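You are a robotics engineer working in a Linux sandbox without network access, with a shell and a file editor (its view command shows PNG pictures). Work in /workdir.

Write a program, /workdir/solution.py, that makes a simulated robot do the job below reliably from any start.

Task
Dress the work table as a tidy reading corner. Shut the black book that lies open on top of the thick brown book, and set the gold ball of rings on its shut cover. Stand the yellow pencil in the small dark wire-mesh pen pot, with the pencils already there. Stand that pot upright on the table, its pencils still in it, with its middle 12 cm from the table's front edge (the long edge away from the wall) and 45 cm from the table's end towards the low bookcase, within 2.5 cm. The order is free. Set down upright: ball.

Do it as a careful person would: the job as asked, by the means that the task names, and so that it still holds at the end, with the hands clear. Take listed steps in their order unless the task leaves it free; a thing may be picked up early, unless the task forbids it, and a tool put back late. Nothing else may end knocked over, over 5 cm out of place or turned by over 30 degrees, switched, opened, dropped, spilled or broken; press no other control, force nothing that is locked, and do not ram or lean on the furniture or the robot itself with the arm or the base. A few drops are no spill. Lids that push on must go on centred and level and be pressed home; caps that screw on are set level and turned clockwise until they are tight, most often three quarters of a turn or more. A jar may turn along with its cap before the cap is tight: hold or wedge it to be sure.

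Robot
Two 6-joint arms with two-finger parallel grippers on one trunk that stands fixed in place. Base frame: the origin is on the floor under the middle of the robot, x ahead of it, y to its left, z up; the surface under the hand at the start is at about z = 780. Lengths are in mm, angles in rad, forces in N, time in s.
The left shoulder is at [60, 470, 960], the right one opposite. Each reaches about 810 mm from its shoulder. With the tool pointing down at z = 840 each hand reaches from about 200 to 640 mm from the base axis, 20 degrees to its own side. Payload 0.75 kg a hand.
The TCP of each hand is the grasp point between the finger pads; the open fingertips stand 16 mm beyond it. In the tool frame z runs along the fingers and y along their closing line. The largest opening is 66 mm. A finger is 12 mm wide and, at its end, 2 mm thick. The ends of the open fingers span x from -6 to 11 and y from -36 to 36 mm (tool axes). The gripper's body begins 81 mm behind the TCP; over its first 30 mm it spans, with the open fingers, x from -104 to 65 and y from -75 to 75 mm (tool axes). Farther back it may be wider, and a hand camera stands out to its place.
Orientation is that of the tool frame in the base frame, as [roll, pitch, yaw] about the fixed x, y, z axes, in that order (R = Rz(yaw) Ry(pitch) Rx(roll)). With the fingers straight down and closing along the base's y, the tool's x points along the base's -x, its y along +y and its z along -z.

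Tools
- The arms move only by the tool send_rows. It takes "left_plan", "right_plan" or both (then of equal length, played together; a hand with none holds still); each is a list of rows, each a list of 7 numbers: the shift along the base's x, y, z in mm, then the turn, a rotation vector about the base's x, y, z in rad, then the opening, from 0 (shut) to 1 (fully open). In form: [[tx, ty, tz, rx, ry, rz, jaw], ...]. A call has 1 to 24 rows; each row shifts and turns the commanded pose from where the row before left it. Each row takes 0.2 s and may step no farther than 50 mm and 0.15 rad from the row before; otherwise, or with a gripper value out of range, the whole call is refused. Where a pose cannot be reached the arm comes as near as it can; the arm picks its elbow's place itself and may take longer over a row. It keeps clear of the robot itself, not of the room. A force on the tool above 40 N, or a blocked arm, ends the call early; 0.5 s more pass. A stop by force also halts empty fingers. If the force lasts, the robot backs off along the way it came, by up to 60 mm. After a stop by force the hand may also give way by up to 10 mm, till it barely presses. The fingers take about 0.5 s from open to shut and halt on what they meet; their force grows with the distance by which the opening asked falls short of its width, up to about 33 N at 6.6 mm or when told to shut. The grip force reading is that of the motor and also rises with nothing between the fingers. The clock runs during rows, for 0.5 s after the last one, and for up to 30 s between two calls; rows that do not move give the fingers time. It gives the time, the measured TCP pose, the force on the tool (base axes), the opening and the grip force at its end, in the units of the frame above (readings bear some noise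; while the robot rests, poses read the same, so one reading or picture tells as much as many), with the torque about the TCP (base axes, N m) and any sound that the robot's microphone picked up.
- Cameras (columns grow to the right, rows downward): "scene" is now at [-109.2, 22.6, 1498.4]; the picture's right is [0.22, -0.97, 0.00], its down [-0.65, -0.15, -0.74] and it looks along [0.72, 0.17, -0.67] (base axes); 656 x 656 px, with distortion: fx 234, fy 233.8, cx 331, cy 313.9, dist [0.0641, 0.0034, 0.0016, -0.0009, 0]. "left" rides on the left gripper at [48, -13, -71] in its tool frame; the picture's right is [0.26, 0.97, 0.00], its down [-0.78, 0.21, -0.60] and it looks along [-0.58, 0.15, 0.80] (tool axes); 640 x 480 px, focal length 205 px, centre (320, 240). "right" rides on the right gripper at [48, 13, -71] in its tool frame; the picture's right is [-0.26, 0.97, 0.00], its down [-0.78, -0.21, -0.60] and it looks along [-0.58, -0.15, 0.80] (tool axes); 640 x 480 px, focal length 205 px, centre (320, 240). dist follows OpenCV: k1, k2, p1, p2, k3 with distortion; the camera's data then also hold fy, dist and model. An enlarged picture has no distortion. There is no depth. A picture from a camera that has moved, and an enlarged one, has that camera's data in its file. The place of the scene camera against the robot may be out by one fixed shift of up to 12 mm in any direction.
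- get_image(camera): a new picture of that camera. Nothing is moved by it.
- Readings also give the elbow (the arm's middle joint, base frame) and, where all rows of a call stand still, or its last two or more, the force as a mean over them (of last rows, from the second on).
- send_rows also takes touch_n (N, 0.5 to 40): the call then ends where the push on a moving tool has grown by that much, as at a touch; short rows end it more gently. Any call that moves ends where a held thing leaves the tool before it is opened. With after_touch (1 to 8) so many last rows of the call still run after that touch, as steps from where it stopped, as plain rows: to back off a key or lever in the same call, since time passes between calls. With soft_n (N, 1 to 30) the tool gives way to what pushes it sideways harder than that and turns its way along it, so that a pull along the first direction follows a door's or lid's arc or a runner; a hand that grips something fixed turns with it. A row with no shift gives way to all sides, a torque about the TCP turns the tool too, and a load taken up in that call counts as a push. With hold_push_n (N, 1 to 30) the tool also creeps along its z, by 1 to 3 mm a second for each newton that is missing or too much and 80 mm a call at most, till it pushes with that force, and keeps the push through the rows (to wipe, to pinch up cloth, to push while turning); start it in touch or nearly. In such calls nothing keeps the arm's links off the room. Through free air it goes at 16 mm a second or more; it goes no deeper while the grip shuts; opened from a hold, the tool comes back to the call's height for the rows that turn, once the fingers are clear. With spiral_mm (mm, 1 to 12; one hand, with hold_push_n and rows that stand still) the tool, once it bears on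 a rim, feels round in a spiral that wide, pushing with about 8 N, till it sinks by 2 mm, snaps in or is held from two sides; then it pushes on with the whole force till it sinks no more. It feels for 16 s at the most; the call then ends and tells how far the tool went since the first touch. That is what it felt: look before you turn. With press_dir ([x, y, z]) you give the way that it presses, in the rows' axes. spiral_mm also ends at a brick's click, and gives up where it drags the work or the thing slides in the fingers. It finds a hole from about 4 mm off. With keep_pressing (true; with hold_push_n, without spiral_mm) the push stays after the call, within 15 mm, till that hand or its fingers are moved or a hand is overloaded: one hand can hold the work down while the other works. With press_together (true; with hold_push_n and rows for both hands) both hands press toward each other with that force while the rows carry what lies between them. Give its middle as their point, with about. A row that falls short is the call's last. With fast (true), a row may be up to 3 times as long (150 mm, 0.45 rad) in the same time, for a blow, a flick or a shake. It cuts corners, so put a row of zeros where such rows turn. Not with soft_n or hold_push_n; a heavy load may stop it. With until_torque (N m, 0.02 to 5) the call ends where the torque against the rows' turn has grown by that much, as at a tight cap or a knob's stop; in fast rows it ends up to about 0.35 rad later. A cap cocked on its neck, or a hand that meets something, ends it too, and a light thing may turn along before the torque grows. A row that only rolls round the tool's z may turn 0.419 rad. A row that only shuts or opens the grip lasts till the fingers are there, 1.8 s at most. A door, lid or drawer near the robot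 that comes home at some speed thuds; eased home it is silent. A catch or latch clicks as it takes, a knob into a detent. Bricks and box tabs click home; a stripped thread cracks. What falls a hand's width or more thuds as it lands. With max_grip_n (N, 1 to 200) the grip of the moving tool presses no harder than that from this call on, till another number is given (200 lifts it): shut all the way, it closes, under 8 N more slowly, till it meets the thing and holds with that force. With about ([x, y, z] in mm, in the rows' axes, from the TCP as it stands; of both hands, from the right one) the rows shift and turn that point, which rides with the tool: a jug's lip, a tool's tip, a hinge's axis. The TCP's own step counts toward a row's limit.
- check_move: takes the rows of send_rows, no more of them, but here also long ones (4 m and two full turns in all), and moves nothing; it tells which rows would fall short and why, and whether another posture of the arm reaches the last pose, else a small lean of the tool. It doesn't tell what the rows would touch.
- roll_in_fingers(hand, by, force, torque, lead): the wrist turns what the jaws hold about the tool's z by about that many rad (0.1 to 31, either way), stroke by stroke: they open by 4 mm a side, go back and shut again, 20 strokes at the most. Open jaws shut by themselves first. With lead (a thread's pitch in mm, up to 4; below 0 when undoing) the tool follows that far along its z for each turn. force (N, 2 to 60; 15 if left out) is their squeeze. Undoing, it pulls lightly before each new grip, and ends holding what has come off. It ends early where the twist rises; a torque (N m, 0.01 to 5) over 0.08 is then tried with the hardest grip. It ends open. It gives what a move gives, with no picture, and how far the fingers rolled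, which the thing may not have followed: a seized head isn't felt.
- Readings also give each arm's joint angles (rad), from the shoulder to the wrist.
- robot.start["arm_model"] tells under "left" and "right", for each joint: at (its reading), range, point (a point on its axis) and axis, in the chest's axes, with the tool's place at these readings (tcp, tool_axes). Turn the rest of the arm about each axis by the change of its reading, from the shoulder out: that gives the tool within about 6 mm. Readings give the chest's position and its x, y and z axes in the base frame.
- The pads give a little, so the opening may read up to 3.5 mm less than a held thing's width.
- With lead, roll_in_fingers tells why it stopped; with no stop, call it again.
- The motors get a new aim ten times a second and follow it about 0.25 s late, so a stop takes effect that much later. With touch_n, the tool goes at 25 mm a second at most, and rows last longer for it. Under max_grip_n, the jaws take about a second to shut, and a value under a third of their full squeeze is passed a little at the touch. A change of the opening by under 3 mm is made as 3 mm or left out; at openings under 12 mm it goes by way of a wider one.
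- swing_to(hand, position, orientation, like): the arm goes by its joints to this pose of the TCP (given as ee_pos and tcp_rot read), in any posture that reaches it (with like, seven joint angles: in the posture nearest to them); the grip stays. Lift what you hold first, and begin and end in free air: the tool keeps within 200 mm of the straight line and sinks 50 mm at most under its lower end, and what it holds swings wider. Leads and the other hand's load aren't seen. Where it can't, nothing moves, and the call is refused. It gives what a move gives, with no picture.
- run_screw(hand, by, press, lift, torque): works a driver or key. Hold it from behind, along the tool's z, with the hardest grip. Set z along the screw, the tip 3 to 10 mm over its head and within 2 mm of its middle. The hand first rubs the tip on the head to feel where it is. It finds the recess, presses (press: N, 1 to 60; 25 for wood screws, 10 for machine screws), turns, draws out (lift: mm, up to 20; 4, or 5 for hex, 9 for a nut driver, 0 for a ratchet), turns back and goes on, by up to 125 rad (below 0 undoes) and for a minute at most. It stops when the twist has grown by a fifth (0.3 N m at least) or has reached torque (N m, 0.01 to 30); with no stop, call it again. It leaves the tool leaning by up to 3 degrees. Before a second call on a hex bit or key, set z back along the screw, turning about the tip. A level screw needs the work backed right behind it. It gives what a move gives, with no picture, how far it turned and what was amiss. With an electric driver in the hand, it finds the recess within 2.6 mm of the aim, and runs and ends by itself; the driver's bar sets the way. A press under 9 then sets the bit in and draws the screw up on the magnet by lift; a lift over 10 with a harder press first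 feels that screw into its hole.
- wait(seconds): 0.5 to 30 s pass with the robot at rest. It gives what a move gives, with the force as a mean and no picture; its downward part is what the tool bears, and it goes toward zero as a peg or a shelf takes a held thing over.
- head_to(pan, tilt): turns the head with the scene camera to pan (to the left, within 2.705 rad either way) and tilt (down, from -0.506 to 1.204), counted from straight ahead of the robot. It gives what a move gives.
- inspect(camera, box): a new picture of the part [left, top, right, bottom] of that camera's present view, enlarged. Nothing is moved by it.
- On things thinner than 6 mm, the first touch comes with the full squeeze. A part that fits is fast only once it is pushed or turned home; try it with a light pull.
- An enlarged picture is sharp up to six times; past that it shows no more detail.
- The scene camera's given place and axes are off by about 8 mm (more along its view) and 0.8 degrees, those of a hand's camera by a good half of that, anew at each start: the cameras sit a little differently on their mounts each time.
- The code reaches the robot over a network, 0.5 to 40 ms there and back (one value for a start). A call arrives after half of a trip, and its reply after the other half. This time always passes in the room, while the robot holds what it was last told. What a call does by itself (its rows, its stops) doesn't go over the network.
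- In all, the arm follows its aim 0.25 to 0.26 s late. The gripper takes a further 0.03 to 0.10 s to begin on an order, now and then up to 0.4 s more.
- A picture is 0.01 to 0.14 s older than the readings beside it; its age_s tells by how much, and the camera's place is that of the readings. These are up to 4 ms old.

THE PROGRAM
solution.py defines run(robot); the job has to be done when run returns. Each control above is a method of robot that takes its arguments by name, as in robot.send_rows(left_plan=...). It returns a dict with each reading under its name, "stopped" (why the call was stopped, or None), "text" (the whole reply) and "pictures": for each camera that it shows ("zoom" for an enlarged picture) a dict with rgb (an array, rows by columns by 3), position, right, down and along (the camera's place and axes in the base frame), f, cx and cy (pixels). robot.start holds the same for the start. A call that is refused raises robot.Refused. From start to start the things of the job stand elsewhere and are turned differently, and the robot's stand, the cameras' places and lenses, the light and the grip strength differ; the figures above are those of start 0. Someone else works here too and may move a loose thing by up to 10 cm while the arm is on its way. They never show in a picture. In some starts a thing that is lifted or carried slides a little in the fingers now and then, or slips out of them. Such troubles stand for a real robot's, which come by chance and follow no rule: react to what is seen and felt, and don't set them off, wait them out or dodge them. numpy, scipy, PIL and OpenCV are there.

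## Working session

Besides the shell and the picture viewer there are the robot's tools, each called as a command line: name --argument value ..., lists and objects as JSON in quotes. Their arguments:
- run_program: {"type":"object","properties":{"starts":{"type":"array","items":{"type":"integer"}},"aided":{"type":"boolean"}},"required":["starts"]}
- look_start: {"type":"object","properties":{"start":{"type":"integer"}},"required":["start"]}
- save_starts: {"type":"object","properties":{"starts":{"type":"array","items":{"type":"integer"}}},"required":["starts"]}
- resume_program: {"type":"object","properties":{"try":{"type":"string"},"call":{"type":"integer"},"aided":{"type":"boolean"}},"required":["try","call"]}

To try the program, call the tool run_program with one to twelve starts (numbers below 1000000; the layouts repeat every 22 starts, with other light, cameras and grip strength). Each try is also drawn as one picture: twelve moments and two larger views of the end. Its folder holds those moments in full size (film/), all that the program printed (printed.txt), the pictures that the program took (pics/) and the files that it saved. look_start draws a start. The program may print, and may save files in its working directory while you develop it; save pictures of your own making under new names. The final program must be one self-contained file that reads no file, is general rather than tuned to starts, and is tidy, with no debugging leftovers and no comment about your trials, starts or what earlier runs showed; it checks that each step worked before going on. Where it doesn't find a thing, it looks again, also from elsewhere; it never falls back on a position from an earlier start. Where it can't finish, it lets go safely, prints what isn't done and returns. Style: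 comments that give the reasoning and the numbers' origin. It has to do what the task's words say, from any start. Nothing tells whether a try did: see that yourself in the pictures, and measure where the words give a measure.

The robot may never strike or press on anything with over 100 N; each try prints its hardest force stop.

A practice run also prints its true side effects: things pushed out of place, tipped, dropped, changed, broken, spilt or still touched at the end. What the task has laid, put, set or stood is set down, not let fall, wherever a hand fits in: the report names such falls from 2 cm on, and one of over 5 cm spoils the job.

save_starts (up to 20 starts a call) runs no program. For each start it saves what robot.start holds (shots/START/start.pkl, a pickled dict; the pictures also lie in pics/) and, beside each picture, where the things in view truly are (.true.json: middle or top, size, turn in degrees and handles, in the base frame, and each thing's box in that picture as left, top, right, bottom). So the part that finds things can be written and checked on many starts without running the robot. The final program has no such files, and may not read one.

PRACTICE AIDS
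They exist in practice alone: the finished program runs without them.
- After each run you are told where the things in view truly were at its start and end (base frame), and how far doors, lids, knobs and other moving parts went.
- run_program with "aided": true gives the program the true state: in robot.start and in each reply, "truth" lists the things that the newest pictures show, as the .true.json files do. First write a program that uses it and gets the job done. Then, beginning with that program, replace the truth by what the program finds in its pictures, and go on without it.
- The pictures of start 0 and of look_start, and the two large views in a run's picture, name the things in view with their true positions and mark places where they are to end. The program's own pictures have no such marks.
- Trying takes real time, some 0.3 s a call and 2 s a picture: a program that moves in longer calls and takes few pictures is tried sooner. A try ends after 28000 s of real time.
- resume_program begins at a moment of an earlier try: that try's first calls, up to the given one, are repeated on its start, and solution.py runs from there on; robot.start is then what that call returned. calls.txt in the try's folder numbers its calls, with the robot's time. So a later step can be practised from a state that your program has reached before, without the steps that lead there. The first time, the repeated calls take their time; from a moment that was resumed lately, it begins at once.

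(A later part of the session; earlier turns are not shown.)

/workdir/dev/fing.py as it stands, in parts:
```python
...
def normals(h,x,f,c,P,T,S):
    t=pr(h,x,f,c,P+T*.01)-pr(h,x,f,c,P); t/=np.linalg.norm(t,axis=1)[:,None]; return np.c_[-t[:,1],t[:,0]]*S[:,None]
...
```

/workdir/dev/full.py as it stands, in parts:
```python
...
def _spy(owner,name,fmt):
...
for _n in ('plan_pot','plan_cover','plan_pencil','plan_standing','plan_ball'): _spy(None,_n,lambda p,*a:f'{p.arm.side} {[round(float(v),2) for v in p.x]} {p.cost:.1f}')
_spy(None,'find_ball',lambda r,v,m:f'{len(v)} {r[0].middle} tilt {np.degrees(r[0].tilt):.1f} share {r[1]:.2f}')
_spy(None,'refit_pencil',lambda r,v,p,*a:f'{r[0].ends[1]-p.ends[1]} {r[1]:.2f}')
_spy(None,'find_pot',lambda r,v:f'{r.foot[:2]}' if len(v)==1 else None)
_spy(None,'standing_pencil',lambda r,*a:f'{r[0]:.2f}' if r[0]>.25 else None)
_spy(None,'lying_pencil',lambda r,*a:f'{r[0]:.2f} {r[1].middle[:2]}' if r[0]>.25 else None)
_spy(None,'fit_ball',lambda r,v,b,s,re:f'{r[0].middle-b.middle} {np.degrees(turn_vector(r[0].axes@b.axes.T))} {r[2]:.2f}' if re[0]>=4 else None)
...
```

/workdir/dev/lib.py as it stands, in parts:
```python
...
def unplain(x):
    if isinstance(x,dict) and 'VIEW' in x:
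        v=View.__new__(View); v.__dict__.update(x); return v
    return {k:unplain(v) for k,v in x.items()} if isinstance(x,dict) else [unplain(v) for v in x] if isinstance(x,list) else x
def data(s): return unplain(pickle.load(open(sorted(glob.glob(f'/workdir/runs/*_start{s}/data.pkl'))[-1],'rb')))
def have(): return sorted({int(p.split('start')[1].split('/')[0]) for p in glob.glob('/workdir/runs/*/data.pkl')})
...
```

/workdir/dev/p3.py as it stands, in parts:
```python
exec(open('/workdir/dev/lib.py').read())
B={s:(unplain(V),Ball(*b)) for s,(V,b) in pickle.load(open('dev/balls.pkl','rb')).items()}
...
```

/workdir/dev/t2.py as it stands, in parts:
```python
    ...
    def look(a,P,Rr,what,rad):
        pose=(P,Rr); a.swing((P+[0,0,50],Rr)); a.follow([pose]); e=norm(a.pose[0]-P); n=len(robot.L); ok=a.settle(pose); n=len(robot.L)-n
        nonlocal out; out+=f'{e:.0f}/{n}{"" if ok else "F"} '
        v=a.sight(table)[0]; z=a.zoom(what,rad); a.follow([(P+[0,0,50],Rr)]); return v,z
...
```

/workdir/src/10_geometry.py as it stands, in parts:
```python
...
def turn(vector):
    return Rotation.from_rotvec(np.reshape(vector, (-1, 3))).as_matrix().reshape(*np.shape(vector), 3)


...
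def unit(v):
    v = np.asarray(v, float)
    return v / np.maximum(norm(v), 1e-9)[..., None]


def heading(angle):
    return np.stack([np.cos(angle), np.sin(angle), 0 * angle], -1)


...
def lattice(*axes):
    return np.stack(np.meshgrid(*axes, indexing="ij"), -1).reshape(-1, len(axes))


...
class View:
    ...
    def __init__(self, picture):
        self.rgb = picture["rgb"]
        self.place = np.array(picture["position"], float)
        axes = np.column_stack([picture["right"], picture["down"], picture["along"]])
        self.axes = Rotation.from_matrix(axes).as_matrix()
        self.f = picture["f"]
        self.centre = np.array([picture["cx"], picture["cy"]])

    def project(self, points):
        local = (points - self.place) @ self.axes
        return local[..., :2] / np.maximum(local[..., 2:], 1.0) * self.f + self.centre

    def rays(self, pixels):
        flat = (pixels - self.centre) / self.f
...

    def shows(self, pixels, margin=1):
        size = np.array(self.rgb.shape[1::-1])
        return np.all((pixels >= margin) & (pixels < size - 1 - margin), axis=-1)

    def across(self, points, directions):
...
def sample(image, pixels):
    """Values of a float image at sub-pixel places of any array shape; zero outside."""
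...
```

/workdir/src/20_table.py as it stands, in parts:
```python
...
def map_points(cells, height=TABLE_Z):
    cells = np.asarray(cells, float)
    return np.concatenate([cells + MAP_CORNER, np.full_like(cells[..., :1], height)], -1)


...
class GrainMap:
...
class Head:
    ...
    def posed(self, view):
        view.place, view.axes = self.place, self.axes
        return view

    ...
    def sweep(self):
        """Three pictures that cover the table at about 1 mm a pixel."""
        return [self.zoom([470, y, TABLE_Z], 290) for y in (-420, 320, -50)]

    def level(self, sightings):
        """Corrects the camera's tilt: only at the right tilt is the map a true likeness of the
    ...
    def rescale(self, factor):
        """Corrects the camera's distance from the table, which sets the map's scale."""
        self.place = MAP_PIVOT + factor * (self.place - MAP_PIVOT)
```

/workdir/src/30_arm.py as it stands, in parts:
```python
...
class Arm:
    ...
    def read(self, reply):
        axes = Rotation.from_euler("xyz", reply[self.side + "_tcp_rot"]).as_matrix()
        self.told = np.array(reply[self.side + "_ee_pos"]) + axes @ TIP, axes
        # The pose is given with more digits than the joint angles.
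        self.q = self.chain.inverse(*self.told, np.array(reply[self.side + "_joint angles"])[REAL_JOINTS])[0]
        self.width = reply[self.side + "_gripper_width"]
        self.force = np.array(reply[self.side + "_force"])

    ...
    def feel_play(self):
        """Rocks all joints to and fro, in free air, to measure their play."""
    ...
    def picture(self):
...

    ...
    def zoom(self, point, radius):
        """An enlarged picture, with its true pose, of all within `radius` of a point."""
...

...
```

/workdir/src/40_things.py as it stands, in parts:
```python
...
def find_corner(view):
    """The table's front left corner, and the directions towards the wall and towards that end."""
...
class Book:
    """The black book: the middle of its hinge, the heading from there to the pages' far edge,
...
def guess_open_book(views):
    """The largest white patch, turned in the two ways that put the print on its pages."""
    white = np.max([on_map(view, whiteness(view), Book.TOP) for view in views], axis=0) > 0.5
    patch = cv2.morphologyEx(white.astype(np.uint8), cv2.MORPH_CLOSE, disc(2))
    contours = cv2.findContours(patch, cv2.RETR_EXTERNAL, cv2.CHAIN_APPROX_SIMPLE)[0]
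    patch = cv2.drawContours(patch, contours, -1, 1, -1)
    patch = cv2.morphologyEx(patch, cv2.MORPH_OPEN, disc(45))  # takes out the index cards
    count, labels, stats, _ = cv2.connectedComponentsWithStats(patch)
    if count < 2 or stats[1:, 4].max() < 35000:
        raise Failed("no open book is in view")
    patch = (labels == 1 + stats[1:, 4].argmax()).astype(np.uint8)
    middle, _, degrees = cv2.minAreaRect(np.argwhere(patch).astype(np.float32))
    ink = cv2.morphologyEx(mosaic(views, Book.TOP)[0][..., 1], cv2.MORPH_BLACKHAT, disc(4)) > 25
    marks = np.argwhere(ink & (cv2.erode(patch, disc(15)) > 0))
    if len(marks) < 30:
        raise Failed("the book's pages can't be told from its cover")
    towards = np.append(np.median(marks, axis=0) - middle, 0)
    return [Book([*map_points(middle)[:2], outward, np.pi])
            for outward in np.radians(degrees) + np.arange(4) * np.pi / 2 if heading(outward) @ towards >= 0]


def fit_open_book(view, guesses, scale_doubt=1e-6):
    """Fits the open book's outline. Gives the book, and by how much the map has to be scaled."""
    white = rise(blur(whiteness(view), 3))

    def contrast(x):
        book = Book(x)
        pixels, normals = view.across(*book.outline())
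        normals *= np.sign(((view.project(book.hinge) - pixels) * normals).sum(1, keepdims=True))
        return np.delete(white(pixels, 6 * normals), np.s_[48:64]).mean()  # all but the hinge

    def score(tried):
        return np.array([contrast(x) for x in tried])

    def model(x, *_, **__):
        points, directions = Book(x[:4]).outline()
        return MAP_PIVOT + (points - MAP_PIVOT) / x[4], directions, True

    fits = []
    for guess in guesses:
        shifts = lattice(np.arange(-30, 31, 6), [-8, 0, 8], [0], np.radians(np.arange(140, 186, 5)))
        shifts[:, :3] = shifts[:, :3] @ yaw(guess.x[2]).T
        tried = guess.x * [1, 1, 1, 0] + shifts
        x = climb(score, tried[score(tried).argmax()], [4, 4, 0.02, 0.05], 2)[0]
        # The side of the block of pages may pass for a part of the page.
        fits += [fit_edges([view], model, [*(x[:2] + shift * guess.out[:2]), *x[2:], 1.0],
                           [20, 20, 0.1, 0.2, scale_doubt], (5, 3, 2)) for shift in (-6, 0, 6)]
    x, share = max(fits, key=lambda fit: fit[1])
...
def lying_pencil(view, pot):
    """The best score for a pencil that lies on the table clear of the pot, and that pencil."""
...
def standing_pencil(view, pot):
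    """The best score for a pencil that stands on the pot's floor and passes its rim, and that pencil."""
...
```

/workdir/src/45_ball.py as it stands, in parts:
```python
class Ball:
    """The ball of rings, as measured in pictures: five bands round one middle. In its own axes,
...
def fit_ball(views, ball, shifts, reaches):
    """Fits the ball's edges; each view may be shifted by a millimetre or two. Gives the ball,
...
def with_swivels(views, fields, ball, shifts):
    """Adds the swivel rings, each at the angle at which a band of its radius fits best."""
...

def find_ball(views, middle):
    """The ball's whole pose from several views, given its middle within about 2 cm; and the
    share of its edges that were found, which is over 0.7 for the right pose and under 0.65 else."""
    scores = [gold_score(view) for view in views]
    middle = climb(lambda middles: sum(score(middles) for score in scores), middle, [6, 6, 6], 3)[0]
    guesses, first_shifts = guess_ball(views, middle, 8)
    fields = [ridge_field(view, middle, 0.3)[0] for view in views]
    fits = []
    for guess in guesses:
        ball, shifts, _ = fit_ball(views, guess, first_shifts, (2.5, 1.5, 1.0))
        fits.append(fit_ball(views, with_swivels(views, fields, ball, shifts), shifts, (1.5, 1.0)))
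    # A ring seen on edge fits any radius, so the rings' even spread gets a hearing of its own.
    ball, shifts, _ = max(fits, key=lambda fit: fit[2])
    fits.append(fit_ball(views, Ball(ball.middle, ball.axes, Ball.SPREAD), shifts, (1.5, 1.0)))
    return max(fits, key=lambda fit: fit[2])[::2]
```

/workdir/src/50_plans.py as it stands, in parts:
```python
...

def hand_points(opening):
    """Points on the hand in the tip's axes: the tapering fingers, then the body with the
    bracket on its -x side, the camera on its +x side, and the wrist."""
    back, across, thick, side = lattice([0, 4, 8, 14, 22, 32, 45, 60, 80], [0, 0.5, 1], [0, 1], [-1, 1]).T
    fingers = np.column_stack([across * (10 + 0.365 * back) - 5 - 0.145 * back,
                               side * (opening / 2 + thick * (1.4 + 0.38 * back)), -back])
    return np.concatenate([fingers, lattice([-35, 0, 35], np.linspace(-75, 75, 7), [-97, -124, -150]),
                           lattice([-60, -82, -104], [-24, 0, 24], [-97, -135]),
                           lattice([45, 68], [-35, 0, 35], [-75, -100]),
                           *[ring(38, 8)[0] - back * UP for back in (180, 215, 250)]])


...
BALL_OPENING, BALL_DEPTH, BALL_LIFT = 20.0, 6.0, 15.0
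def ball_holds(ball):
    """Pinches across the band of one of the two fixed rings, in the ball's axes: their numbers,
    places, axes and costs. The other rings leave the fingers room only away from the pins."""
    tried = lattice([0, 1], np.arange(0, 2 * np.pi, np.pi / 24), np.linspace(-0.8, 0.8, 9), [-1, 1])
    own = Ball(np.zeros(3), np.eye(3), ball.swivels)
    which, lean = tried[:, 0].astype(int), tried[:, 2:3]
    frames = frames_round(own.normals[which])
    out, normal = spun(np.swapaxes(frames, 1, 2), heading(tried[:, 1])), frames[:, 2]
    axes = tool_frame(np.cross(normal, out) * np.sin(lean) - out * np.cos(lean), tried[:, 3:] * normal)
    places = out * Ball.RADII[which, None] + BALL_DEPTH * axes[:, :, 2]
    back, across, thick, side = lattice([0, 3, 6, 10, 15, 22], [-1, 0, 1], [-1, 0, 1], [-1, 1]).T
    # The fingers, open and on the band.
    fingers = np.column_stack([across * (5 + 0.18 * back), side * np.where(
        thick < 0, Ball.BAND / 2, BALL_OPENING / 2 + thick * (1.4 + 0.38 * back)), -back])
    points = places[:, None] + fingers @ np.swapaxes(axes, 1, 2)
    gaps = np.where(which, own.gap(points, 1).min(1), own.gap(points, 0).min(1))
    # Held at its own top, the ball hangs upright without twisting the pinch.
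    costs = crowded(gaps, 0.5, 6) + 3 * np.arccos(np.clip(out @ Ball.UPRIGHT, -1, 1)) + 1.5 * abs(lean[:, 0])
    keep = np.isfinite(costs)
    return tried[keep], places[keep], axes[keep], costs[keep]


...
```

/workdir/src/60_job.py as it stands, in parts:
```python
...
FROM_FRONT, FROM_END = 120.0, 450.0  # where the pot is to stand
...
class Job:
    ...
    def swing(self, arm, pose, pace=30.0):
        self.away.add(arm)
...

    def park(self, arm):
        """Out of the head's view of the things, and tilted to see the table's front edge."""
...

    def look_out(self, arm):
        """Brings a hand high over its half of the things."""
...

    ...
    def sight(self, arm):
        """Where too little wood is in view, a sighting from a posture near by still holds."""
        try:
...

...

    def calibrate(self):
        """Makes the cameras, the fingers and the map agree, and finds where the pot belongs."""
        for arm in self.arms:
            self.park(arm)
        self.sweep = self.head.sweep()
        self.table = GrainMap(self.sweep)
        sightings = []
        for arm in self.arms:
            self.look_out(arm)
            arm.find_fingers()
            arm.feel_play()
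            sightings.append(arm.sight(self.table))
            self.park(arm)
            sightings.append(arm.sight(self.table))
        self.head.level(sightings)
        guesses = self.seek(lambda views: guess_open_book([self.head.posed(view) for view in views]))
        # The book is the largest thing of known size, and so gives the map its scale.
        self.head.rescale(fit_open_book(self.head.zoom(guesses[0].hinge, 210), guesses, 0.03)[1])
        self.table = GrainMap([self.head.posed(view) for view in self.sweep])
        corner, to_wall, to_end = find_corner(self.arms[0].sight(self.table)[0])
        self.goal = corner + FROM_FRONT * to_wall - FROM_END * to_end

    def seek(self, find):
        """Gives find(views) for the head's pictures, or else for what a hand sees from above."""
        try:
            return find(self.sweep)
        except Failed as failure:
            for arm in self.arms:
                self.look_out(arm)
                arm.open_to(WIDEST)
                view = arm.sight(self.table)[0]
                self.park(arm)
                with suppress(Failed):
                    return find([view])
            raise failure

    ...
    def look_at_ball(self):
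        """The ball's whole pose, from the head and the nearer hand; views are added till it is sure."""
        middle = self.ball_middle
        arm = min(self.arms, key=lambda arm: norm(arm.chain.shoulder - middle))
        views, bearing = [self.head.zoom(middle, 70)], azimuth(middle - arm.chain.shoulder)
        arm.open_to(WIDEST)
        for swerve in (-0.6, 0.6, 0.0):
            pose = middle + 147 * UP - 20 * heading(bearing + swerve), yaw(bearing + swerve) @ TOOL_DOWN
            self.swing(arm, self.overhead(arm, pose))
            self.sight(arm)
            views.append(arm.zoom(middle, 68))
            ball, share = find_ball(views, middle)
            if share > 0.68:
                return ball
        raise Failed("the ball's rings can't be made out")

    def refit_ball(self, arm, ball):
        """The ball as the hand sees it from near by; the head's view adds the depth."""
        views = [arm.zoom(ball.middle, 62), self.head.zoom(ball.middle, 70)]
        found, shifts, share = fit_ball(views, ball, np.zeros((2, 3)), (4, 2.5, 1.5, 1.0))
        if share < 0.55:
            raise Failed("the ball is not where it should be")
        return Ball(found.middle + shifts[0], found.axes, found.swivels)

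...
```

```bash
cd /workdir && python - <<'E'
p='/workdir/src/40_things.py'; s=open(p).read()
i=s.index('    towards = np.append(np.median'); j=s.index('def fit_open_book')
s=s[:i]+'''    # The hinge may show as a dark line too, so marks near the middle don't count.
    headings = np.radians(degrees) + np.arange(4) * np.pi / 2
    printed = ((marks - middle) @ heading(headings)[:, :2].T > 25).sum(0)
    return [Book([*map_points(middle)[:2], headings[k + 2 * (printed[k + 2] > printed[k])], np.pi]) for k in (0, 1)]


'''+s[j:]
open(p,'w').write(s)

p='/workdir/src/10_geometry.py'; s=open(p).read()
s=s.replace('''        self.centre = np.array([picture["cx"], picture["cy"]])
''','''        self.centre = np.array([picture["cx"], picture["cy"]])
        self.free = np.ones(self.rgb.shape[:2], np.float32)

    def hide(self, corners):
        """Marks what a convex body with these corners covers as not in sight."""
        cv2.fillConvexPoly(self.free, cv2.convexHull(self.project(corners).astype(np.int32)), 0)
''')
s=s.replace('''    def shows(self, pixels, margin=1):
        size = np.array(self.rgb.shape[1::-1])
        return np.all((pixels >= margin) & (pixels < size - 1 - margin), axis=-1)
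''','''    def shows(self, pixels):
        return sample(self.free, pixels) > 0.99
''')
open(p,'w').write(s)

p='/workdir/src/45_ball.py'; s=open(p).read()
i=s.index('    fits = []\n    for guess in guesses')
s=s[:i]+'''
    def complete(guess, shifts):
        ball, shifts, _ = fit_ball(views, Ball(guess.middle, guess.axes, []), shifts, (2.5, 1.5, 1.0))
        return fit_ball(views, with_swivels(views, fields, ball, shifts), shifts, (1.5, 1.0))

    fits = [complete(guess, first_shifts) for guess in guesses + list(hints)]
    # Half a turn about the rivets leaves the fixed rings as they were and moves the pins by 11 degrees.
    ball, shifts, _ = max(fits, key=lambda fit: fit[2])
    fits.append(complete(Ball(ball.middle, turn(np.pi * unit(np.cross(*ball.normals[:2]))) @ ball.axes, []), shifts))
    # A ring seen on edge fits any radius, so the rings' even spread gets a hearing of its own.
    ball, shifts, _ = max(fits, key=lambda fit: fit[2])
    fits.append(fit_ball(views, Ball(ball.middle, ball.axes, Ball.SPREAD), shifts, (1.5, 1.0)))
    return max(fits, key=lambda fit: fit[2])
'''
s=s.replace('''def find_ball(views, middle):
    """The ball's whole pose from several views, given its middle within about 2 cm; and the
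    share of its edges that were found, which is over 0.7 for the right pose and under 0.65 else."""''','''def find_ball(views, middle):
    """The ball's whole pose from several views, given its middle within about 2 cm. Gives what
    fit_ball does; the share is over 0.7 for the right pose and under 0.65 for any other."""''')
s=s.replace("guesses + list(hints)]","guesses]")
open(p,'w').write(s)

p='/workdir/src/50_plans.py'; s=open(p).read()
s=s.replace('''def hand_points(opening):
    """Points on the hand in the tip's axes: the tapering fingers, then the body with the
    bracket on its -x side, the camera on its +x side, and the wrist."""
    back, across, thick, side = lattice([0, 4, 8, 14, 22, 32, 45, 60, 80], [0, 0.5, 1], [0, 1], [-1, 1]).T
    fingers = np.column_stack([across * (10 + 0.365 * back) - 5 - 0.145 * back,
                               side * (opening / 2 + thick * (1.4 + 0.38 * back)), -back])
    return np.concatenate([fingers, lattice(''','''def finger_points(opening, backs):
    """Points on each of the tapering fingers, in the tip's axes, at these distances from their ends."""
    side, back, across, thick = lattice([-1, 1], backs, [0, 0.5, 1], [0, 1]).T
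    return np.column_stack([across * (10 + 0.365 * back) - 5 - 0.145 * back,
                            side * (opening / 2 + thick * (1.4 + 0.38 * back)), -back]).reshape(2, -1, 3)


def hand_points(opening):
    """Points on the hand in the tip's axes: the fingers, then the body with the bracket on its
    -x side, the camera on its +x side, and the wrist."""
    return np.concatenate([*finger_points(opening, [0, 4, 8, 14, 22, 32, 45, 60, 80]),
                           lattice(''')
i=s.index("    back, across, thick, side = lattice([0, 3, 6"); j=s.index("    points = places[:, None] + fingers")
s=s[:i]+'''    fingers = np.concatenate([*finger_points(BALL_OPENING, [0, 3, 6, 10, 15, 22]), *finger_points(Ball.BAND, [0, 3])])
'''+s[j:]
open(p,'w').write(s)

p='/workdir/src/60_job.py'; s=open(p).read()
s=s.replace("ball, share = find_ball(views, middle)","ball, _, share = find_ball(views, middle)")
s=s.replace('''        found, shifts, share = fit_ball(views, ball, np.zeros((2, 3)), (4, 2.5, 1.5, 1.0))
        if share < 0.55:
''','''        place, axes = arm.pose
        for view in views:
            for finger in finger_points(arm.width, [0, 60]):
                view.hide(place + finger @ axes.T)
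        found, shifts, share = fit_ball(views, ball, np.zeros((2, 3)), (4, 2.5, 1.5, 1.0))
        if share < 0.65:
            found, shifts, share = max((found, shifts, share), find_ball(views, ball.middle), key=lambda fit: fit[2])
        if share < 0.55:
''')
i=s.index('    def calibrate'); j=s.index('    def seek')
s=s[:i]+'''    def from_around(self, arm, look):
        """Gives look() from where the hand is, or else from one of some places near by."""
        place, axes = arm.pose
        for shift in ([-30, 90, 20], [40, -90, 40], [-50, 0, 70]):
            with suppress(Failed):
                return look()
            self.swing(arm, (place + shift, axes))
        return look()

    def calibrate(self):
        """Makes the cameras, the fingers and the map agree, and finds where the pot belongs."""
        for arm in self.arms:
            self.park(arm)
        self.sweep = self.head.sweep()
        self.table = GrainMap(self.sweep)
        sightings = []
        for arm in self.arms:
            self.look_out(arm)
            self.from_around(arm, arm.find_fingers)
            arm.feel_play()
            sightings.append(self.from_around(arm, lambda: arm.sight(self.table)))
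            self.park(arm)
            with suppress(Failed):
                sightings.append(arm.sight(self.table))
        self.head.level(sightings)
        # The book is the largest thing of known size, and so gives the map its scale.
        with suppress(Failed):
            guesses = guess_open_book([self.head.posed(view) for view in self.sweep])
            self.head.rescale(fit_open_book(self.head.zoom(guesses[0].hinge, 210), guesses, 0.03)[1])
        self.table = GrainMap([self.head.posed(view) for view in self.sweep])
        # The low bookcase stands on the left, and the left hand parks over that corner.
        left = self.arms[0]
        corner, to_wall, to_end = self.from_around(left, lambda: find_corner(left.sight(self.table)[0]))
        self.goal = corner + FROM_FRONT * to_wall - FROM_END * to_end

'''+s[j:]
open(p,'w').write(s)
p='/workdir/dev/full.py'; s=open(p).read()
s=s.replace("share {r[1]:.2f}","share {r[2]:.2f}").replace("_spy(None,'standing_pencil',lambda r,*a:f'{r[0]:.2f}' if r[0]>.25 else None)\n_spy(None,'lying_pencil',lambda r,*a:f'{r[0]:.2f} {r[1].middle[:2]}' if r[0]>.25 else None)","_spy(None,'find_pencil',lambda r,v,p:f'{r.middle} stand {standing_pencil(v[0],p)[0]:.2f} lie {lying_pencil(v[0],p)[0]:.2f}' if len(v)==1 else None)")
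open(p,'w').write(s)
p='/workdir/dev/lib.py'; s=open(p).read()
s=s.replace("v.__dict__.update(x); return v","v.__dict__.update(x); v.free=np.ones(v.rgb.shape[:2],np.float32); return v")
open(p,'w').write(s)
E
grep -n "shows(" src/*.py; ./mk full; cat > dev/q.py <<'E'
exec(open('/workdir/dev/lib.py').read())
for s in have():
    D=data(s); G=guess_open_book(D['sweep']); b=fit_open_book(D['book'],G)[0]; print(s,b.x[:2],np.degrees(b.x[2:]))
E
python dev/q.py; python dev/p3.py
```

```text
src/10_geometry.py:128:    def shows(self, pixels):
src/10_geometry.py:232:            clear = clear & view.shows(pixels)
src/40_things.py:38:        steps = np.clip(values[2:].min(0) - values[:2].max(0), -0.3, 0.3) * view.shows(pixels).all(0)
src/40_things.py:247:        feet = feet[view.shows(view.project(feet)) & view.shows(view.project(feet + Pot.HEIGHT * UP))]
src/45_ball.py:80:        middles = middles[view.shows(view.project(middles))]
ok 1975 lines
0 [470.4 -95.4] [360.6 164.3]
2 [ 397.8 -220.5] [359.5 179. ]
3 [ 533.5 -148.3] [176.6 186.1]
5 [ 433.8 -100.8] [360.6 172.1]
12 [ 413.3 -189.7] [  0.3 181.7]
16 [ 467.3 -158.4] [359.9 163.8]
| 3 [-0.2 -0.2 -2.5] rot err 0.0 [ 0. -0.  0.] 9s
| 3 [-0.2 -0.2 -2.5] rot err 0.1 [-0.  0.  0.] 5s
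| 3 [-0.2 -0.2 -2.5] rot err 0.0 [ 0. -0. -0.] 5s
| 5 [-0.2  0.5  1.2] rot err 0.0 [0. 0. 0.] 8s
| 5 [-1.   1.2  3.5] rot err 0.1 [-0. -0. -0.] 5s
| 5 [-1.  -0.2 -1. ] rot err 0.1 [-0.  0.  0.] 5s
| 12 [-0.2 -1.  -1. ] rot err 0.0 [ 0. -0.  0.] 8s
| 12 [-0.2 -0.2 -0.2] rot err 0.1 [-0. -0. -0.] 5s
| 12 [-0.2 -0.2 -0.2] rot err 0.0 [ 0. -0.  0.] 5s
| 19 [-1.8  0.5  4.2] rot err 0.0 [-0. -0. -0.] 9s
| 19 [-2.5  0.5  4.2] rot err 0.1 [-0.  0. -0.] 6s
| 19 [-1.  -0.2  2.8] rot err 0.1 [-0. -0.  0.] 6s
| 0 [-1.8  2.  -4. ] rot err 108.5 [ 46.  76. -10.] 10s
| 0 [-1.8  2.  -4. ] rot err 119.2 [ 89. -48. -14.] 6s
| 0 [-1. -1.  2.] rot err 0.1 [ 0.  0. -0.] 5sTraceback (most recent call last):
  File "/workdir/dev/q.py", line 3, in <module>
    D=data(s); G=guess_open_book(D['sweep']); b=fit_open_book(D['book'],G)[0]; print(s,b.x[:2],np.degrees(b.x[2:]))
                                                ~~~~~~~~~~~~~^^^^^^^^^^^^^
  File "/workdir/src/40_things.py", line 149, in fit_open_book
    raise Failed("the open book's outline can't be made out")
Failed: the open book's outline can't be made out
```

run_program --starts '[3,19,5,14]'

```text
start 3: the program ran to its end; ended at 322 s after 206 calls; force stops 0; side effects: none; picture: runs/014_start3/film.png
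truly, at the start (base frame, mm): pencil middle [565.0, 171.0, 784.0], turned 30.0 degrees; pen pot middle [530.0, 50.0, 829.0], turned -90.0 degrees; cover of marsh and meadowsweet middle [611.0, -151.0, 834.0], turned to 185.0 degrees (shut 0.0, open 185.0); ring ball ornament middle [316.0, -203.0, 828.0], turned -52.0 degrees; book middle [478.0, -146.0, 825.0], turned 88.0 degrees; inner swivel ring middle [316.0, -203.0, 828.0], turned to -0.0 degrees (shut 0.0, open 360.0); outer swivel ring middle [316.0, -203.0, 828.0], turned to -0.0 degrees (shut 0.0, open 360.0); middle swivel ring middle [316.0, -203.0, 828.0], turned to -0.0 degrees (shut 0.0, open 360.0); pages of marsh and meadowsweet middle [480.0, -146.0, 833.0], turned to -0.0 degrees (shut 0.0, open 180.0); cover of the far side of the moor middle [474.0, -150.0, 819.0], turned to -0.0 degrees (shut 0.0, open 185.0); pencil middle [520.0, 34.0, 857.0], turned -91.0 degrees; pages of the far side of the moor middle [468.0, -150.0, 809.0], turned to -0.0 degrees (shut 0.0, open 180.0); pencil middle [533.0, 33.0, 856.0], turned -99.0 degrees; book middle [470.0, -150.0, 790.0], turned -90.0 degrees
truly, at the end (base frame, mm): pencil middle [306.0, 134.0, 857.0], turned 87.0 degrees; pen pot middle [322.0, 148.0, 829.0], turned -92.0 degrees; cover of marsh and meadowsweet middle [475.0, -146.0, 837.0], turned to -0.0 degrees (shut 0.0, open 185.0); ring ball ornament middle [475.0, -148.0, 887.0], turned -119.0 degrees; book middle [478.0, -146.0, 825.0], turned 88.0 degrees; work table top top [616.0, -100.0, 780.0], turned -90.0 degrees; spray bottle trigger middle [542.0, -760.0, 1005.0], turned to -0.0 degrees (shut 0.0, open 20.0); spray bottle middle [530.0, -725.0, 915.0], turned 110.0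 degrees; sponge middle [520.0, -575.0, 796.0]; rubber stamp middle [605.0, -465.0, 819.0], turned -78.0 degrees; loan card middle [530.0, -360.0, 781.0], turned -96.0 degrees; embosser lever middle [715.0, -465.0, 916.0], turned to -0.0 degrees (shut 0.0, open 34.0); pencil middle [314.0, 132.0, 856.0], turned -94.0 degrees; pencil middle [325.0, 131.0, 856.0], turned -100.0 degrees
truly, parts that move: cover of marsh and meadowsweet turns from 0 (shut) to 185 (open) degrees: 185 at the start, -0 to 185 on the way, -0 at the end; inner swivel ring turns from 0 (shut) to 360 (open) degrees: -0 at the start, -0 to -0 on the way, -0 at the end; outer swivel ring turns from 0 (shut) to 360 (open) degrees: -0 at the start, -0 to -0 on the way, -0 at the end; middle swivel ring turns from 0 (shut) to 360 (open) degrees: -0 at the start, -0 to -0 on the way, -0 at the end; pages of marsh and meadowsweet turns from 0 (shut) to 180 (open) degrees: -0 at the start, -0 to -0 on the way, -0 at the end; cover of the far side of the moor turns from 0 (shut) to 185 (open) degrees: -0 at the start, -0 to -0 on the way, -0 at the end; pages of the far side of the moor turns from 0 (shut) to 180 (open) degrees: -0 at the start, -0 to -0 on the way, -0 at the end; spray bottle trigger turns from 0 (shut) to 20 (open) degrees: -0 at the start, -0 to -0 on the way, -0 at the end
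Trying to shut the black book: the right hand can't find itself over the table.
The reading corner is dressed.

start 19: the program ran to its end; ended at 651 s after 381 calls; force stops 0; side effects: none; picture: runs/014_start19/film.png
truly, at the start (base frame, mm): pencil middle [605.0, 223.0, 784.0], turned 22.0 degrees; pen pot middle [580.0, 100.0, 829.0], turned -90.0 degrees; cover of marsh and meadowsweet middle [397.0, -100.0, 834.0], turned to 185.0 degrees (shut 0.0, open 185.0); ring ball ornament middle [355.0, -290.0, 813.0], turned -54.0 degrees; book middle [530.0, -101.0, 825.0], turned -90.0 degrees; work table top top [666.0, -50.0, 780.0], turned -90.0 degrees; outer swivel ring middle [355.0, -290.0, 813.0], turned to -24.5 degrees (shut 0.0, open 360.0); middle swivel ring middle [355.0, -290.0, 813.0], turned to -56.2 degrees (shut 0.0, open 360.0); inner swivel ring middle [355.0, -290.0, 813.0], turned to -2.6 degrees (shut 0.0, open 360.0); pages of marsh and meadowsweet middle [528.0, -101.0, 833.0], turned to -0.0 degrees (shut 0.0, open 180.0); cover of the far side of the moor middle [524.0, -100.0, 819.0], turned to -0.0 degrees (shut 0.0, open 185.0); pencil middle [570.0, 84.0, 857.0], turned -91.0 degrees; pencil middle [583.0, 83.0, 856.0], turned -99.0 degrees
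truly, at the end (base frame, mm): pencil middle [380.0, 180.0, 859.0], turned 65.0 degrees; pen pot middle [368.0, 202.0, 829.0], turned -92.0 degrees; cover of marsh and meadowsweet middle [541.0, -115.0, 837.0], turned to -0.0 degrees (shut 0.0, open 185.0); ring ball ornament middle [539.0, -114.0, 887.0], turned -147.0 degrees; book middle [538.0, -115.0, 825.0], turned -88.0 degrees; work table top top [666.0, -50.0, 780.0], turned -90.0 degrees; spray bottle trigger middle [592.0, -710.0, 1005.0], turned to -0.0 degrees (shut 0.0, open 20.0); spray bottle middle [580.0, -675.0, 915.0], turned 110.0 degrees; sponge middle [570.0, -525.0, 796.0]; pencil middle [357.0, 186.0, 857.0], turned -94.0 degrees; pencil middle [369.0, 185.0, 856.0], turned -101.0 degrees
truly, parts that move: cover of marsh and meadowsweet turns from 0 (shut) to 185 (open) degrees: 185 at the start, -0 to 185 on the way, -0 at the end; outer swivel ring turns from 0 (shut) to 360 (open) degrees: -24.5 at the start, -26 to -24.5 on the way, -26 at the end; middle swivel ring turns from 0 (shut) to 360 (open) degrees: -56.2 at the start, -57.7 to -56.2 on the way, -57.7 at the end; inner swivel ring turns from 0 (shut) to 360 (open) degrees: -2.6 at the start, -2.7 to -2.6 on the way, -2.7 at the end; pages of marsh and meadowsweet turns from 0 (shut) to 180 (open) degrees: -0 at the start, -0 to -0 on the way, -0 at the end; cover of the far side of the moor turns from 0 (shut) to 185 (open) degrees: -0 at the start, -0 to -0 on the way, -0 at the end; spray bottle trigger turns from 0 (shut) to 20 (open) degrees: -0 at the start, -0 to -0 on the way, -0 at the end; pages of the far side of the moor turns from 0 (shut) to 180 (open) degrees: -0 at the start, -0 to -0 on the way, -0 at the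 end
Trying to stand the yellow pencil in the pot: the fingers shut on nothing.
Trying to stand the yellow pencil in the pot: the left arm was stopped: stopped in row 3 (left hand): the held thing left the tool; the commanded pose is now the measured one.
Trying to stand the yellow pencil in the pot: the pencil is no longer where it was.
Trying to stand the yellow pencil in the pot: the pencil is no longer where it was.
Trying to stand the yellow pencil in the pot: the pencil is no longer where it was.
Not done: stand the yellow pencil in the pot.

start 5: the program ran to its end; ended at 621 s after 397 calls; force stops 3, the hardest at 40 N; side effects: cloth was pushed out of place; picture: runs/014_start5/film.png
truly, at the start (base frame, mm): pencil middle [537.0, 259.0, 786.0], turned 55.0 degrees; pen pot middle [530.0, 100.0, 829.0], turned -90.0 degrees; cover of marsh and meadowsweet middle [348.0, -101.0, 852.0], turned to 169.5 degrees (shut 0.0, open 185.0); ring ball ornament middle [277.0, -237.0, 829.0], turned 129.0 degrees; book middle [479.0, -101.0, 825.0], turned -90.0 degrees; work table top top [616.0, -50.0, 780.0], turned -90.0 degrees; middle swivel ring middle [277.0, -237.0, 829.0], turned to 0.0 degrees (shut 0.0, open 360.0); inner swivel ring middle [277.0, -237.0, 829.0], turned to 0.4 degrees (shut 0.0, open 360.0); outer swivel ring middle [277.0, -237.0, 829.0], turned to 0.4 degrees (shut 0.0, open 360.0); pages of marsh and meadowsweet middle [477.0, -101.0, 833.0], turned to -0.0 degrees (shut 0.0, open 180.0); cover of the far side of the moor middle [474.0, -100.0, 819.0], turned to -0.0 degrees (shut 0.0, open 185.0); pages of the far side of the moor middle [468.0, -100.0, 809.0], turned to -0.0 degrees (shut 0.0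, open 180.0); loan card middle [530.0, -310.0, 781.0], turned -96.0 degrees; pencil middle [520.0, 84.0, 857.0], turned -91.0 degrees; pencil middle [533.0, 83.0, 856.0], turned -99.0 degrees
truly, at the end (base frame, mm): pencil middle [336.0, 176.0, 859.0], turned 70.0 degrees; pen pot middle [322.0, 196.0, 829.0], turned -85.0 degrees; cover of marsh and meadowsweet middle [364.0, -57.0, 834.0], turned to 185.0 degrees (shut 0.0, open 185.0); ring ball ornament middle [239.0, -235.0, 810.0], turned 84.0 degrees; book middle [496.0, -65.0, 825.0], turned -93.0 degrees; spray bottle trigger middle [543.0, -709.0, 1005.0], turned to -0.0 degrees (shut 0.0, open 20.0); sponge middle [520.0, -525.0, 796.0]; spray bottle middle [530.0, -675.0, 915.0], turned 110.0 degrees; inner swivel ring middle [239.0, -235.0, 810.0], turned to -23.5 degrees (shut 0.0, open 360.0); middle swivel ring middle [239.0, -235.0, 810.0], turned to 35.6 degrees (shut 0.0, open 360.0); outer swivel ring middle [239.0, -235.0, 810.0], turned to 72.5 degrees (shut 0.0, open 360.0); rubber stamp middle [605.0, -415.0, 819.0], turned -78.0 degrees; loan card middle [530.0, -310.0, 781.0], turned -96.0 degrees; pencil middle [313.0, 179.0, 857.0], turned -89.0 degrees; embosser lever middle [715.0, -415.0, 916.0], turned to -0.0 degrees (shut 0.0, open 34.0); pencil middle [325.0, 180.0, 856.0], turned -96.0 degrees
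truly, parts that move: cover of marsh and meadowsweet turns from 0 (shut) to 185 (open) degrees: 169.5 at the start, 169.5 to 185 on the way, 185 at the end; middle swivel ring turns from 0 (shut) to 360 (open) degrees: 0 at the start, 0 to 35.6 on the way, 35.6 at the end; inner swivel ring turns from 0 (shut) to 360 (open) degrees: 0.4 at the start, -23.5 to 0.4 on the way, -23.5 at the end; outer swivel ring turns from 0 (shut) to 360 (open) degrees: 0.4 at the start, 0.4 to 72.5 on the way, 72.5 at the end; pages of marsh and meadowsweet turns from 0 (shut) to 180 (open) degrees: -0 at the start, -0 to 21.3 on the way, -0 at the end; cover of the far side of the moor turns from 0 (shut) to 185 (open) degrees: -0 at the start, -0 to -0 on the way, -0 at the end; pages of the far side of the moor turns from 0 (shut) to 180 (open) degrees: -0 at the start, -0 to -0 on the way, -0 at the end; embosser lever turns from 0 (shut) to 34 (open) degrees: -0 at the start, -0 to -0 on the way, -0 at the end
Trying to shut the black book: the right arm was stopped: stopped in row 12 (right hand): the force on the tool passed its limit at 40 N (the readings are from after the stop); the commanded pose is now the measured one.
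Trying to shut the black book: the right arm was stopped: stopped in row 2 (right hand): the force on the tool passed its limit at 40 N (the readings are from after the stop); the commanded pose is now the measured one.
Trying to set the ball on the book: the book isn't shut.
Trying to set the ball on the book: the book isn't shut.
Trying to shut the black book: the open book's outline can't be made out.
Trying to shut the black book: the cover is no longer where it was.
Trying to set the ball on the book: the book isn't shut.
Trying to set the ball on the book: the book isn't shut.
Trying to shut the black book: the open book's outline can't be made out.
Trying to shut the black book: the right arm was stopped: stopped in row 2 (right hand): the force on the tool passed its limit at 40 N (the readings are from after the stop); the commanded pose is now the measured one.
Trying to stand the yellow pencil in the pot: no arm has a clear way to the pencil.
Trying to stand the yellow pencil in the pot: no arm has a clear way to the pencil.
Trying to stand the yellow pencil in the pot: no arm has a clear way to the pencil.
Trying to stand the yellow pencil in the pot: no arm has a clear way to the pencil.
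Trying to stand the yellow pencil in the pot: no arm has a clear way to the pencil.
Trying to set the ball on the book: the book isn't shut.
Trying to set the ball on the book: the book isn't shut.
Not done: shut the black book; stand the yellow pencil in the pot; set the ball on the book.

start 14: the program ran to its end; ended at 413 s after 242 calls; force stops 0; side effects: none; picture: runs/014_start14/film.png
truly, at the start (base frame, mm): pencil middle [546.0, 173.0, 784.0], turned -39.0 degrees; pen pot middle [530.0, 50.0, 829.0], turned -90.0 degrees; cover of marsh and meadowsweet middle [347.0, -151.0, 834.0], turned to 185.0 degrees (shut 0.0, open 185.0); ring ball ornament middle [326.0, -316.0, 828.0], turned -26.0 degrees; book middle [479.0, -151.0, 825.0], turned -90.0 degrees; work table top top [616.0, -100.0, 780.0], turned -90.0 degrees; outer swivel ring middle [326.0, -316.0, 828.0], turned to -0.0 degrees (shut 0.0, open 360.0); middle swivel ring middle [326.0, -316.0, 828.0], turned to -0.0 degrees (shut 0.0, open 360.0); inner swivel ring middle [326.0, -316.0, 828.0], turned to -0.0 degrees (shut 0.0, open 360.0); pages of marsh and meadowsweet middle [477.0, -151.0, 833.0], turned to -0.0 degrees (shut 0.0, open 180.0); cover of the far side of the moor middle [474.0, -150.0, 819.0], turned to -0.0 degrees (shut 0.0, open 185.0); pages of the far side of the moor middle [468.0, -150.0, 809.0], turned to -0.0 degrees (shut 0.0, open 180.0); book middle [470.0, -150.0, 790.0], turned -90.0 degrees; pencil middle [520.0, 34.0, 857.0], turned -91.0 degrees; pencil middle [533.0, 33.0, 856.0], turned -99.0 degrees; loan card middle [530.0, -360.0, 781.0], turned -96.0 degrees
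truly, at the end (base frame, mm): pencil middle [301.0, 133.0, 859.0], turned 94.0 degrees; pen pot middle [320.0, 149.0, 829.0], turned -94.0 degrees; cover of marsh and meadowsweet middle [490.0, -165.0, 837.0], turned to -0.0 degrees (shut 0.0, open 185.0); ring ball ornament middle [483.0, -165.0, 887.0], turned -27.0 degrees; book middle [486.0, -165.0, 825.0], turned -88.0 degrees; work table top top [616.0, -100.0, 780.0], turned -90.0 degrees; sponge middle [520.0, -575.0, 796.0]; spray bottle middle [530.0, -725.0, 915.0], turned 110.0 degrees; loan card middle [530.0, -360.0, 781.0], turned -96.0 degrees; outer swivel ring middle [483.0, -165.0, 887.0], turned to -0.0 degrees (shut 0.0, open 360.0); middle swivel ring middle [483.0, -165.0, 887.0], turned to -0.0 degrees (shut 0.0, open 360.0); inner swivel ring middle [483.0, -165.0, 887.0], turned to -0.0 degrees (shut 0.0, open 360.0); rubber stamp middle [605.0, -465.0, 819.0], turned -78.0 degrees
truly, parts that move: cover of marsh and meadowsweet turns from 0 (shut) to 185 (open) degrees: 185 at the start, -0 to 185 on the way, -0 at the end; outer swivel ring turns from 0 (shut) to 360 (open) degrees: -0 at the start, -0 to -0 on the way, -0 at the end; middle swivel ring turns from 0 (shut) to 360 (open) degrees: -0 at the start, -0 to -0 on the way, -0 at the end; inner swivel ring turns from 0 (shut) to 360 (open) degrees: -0 at the start, -0 to -0 on the way, -0 at the end; pages of marsh and meadowsweet turns from 0 (shut) to 180 (open) degrees: -0 at the start, -0 to -0 on the way, -0 at the end; cover of the far side of the moor turns from 0 (shut) to 185 (open) degrees: -0 at the start, -0 to -0 on the way, -0 at the end; pages of the far side of the moor turns from 0 (shut) to 180 (open) degrees: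 -0 at the start, -0 to -0 on the way, -0 at the end; lamp shade turns from 0 (shut) to 55 (open) degrees: -0 at the start, -0 to -0 on the way, -0 at the end
Trying to stand the yellow pencil in the pot: the pencil is no longer where it was.
The reading corner is dressed.
```

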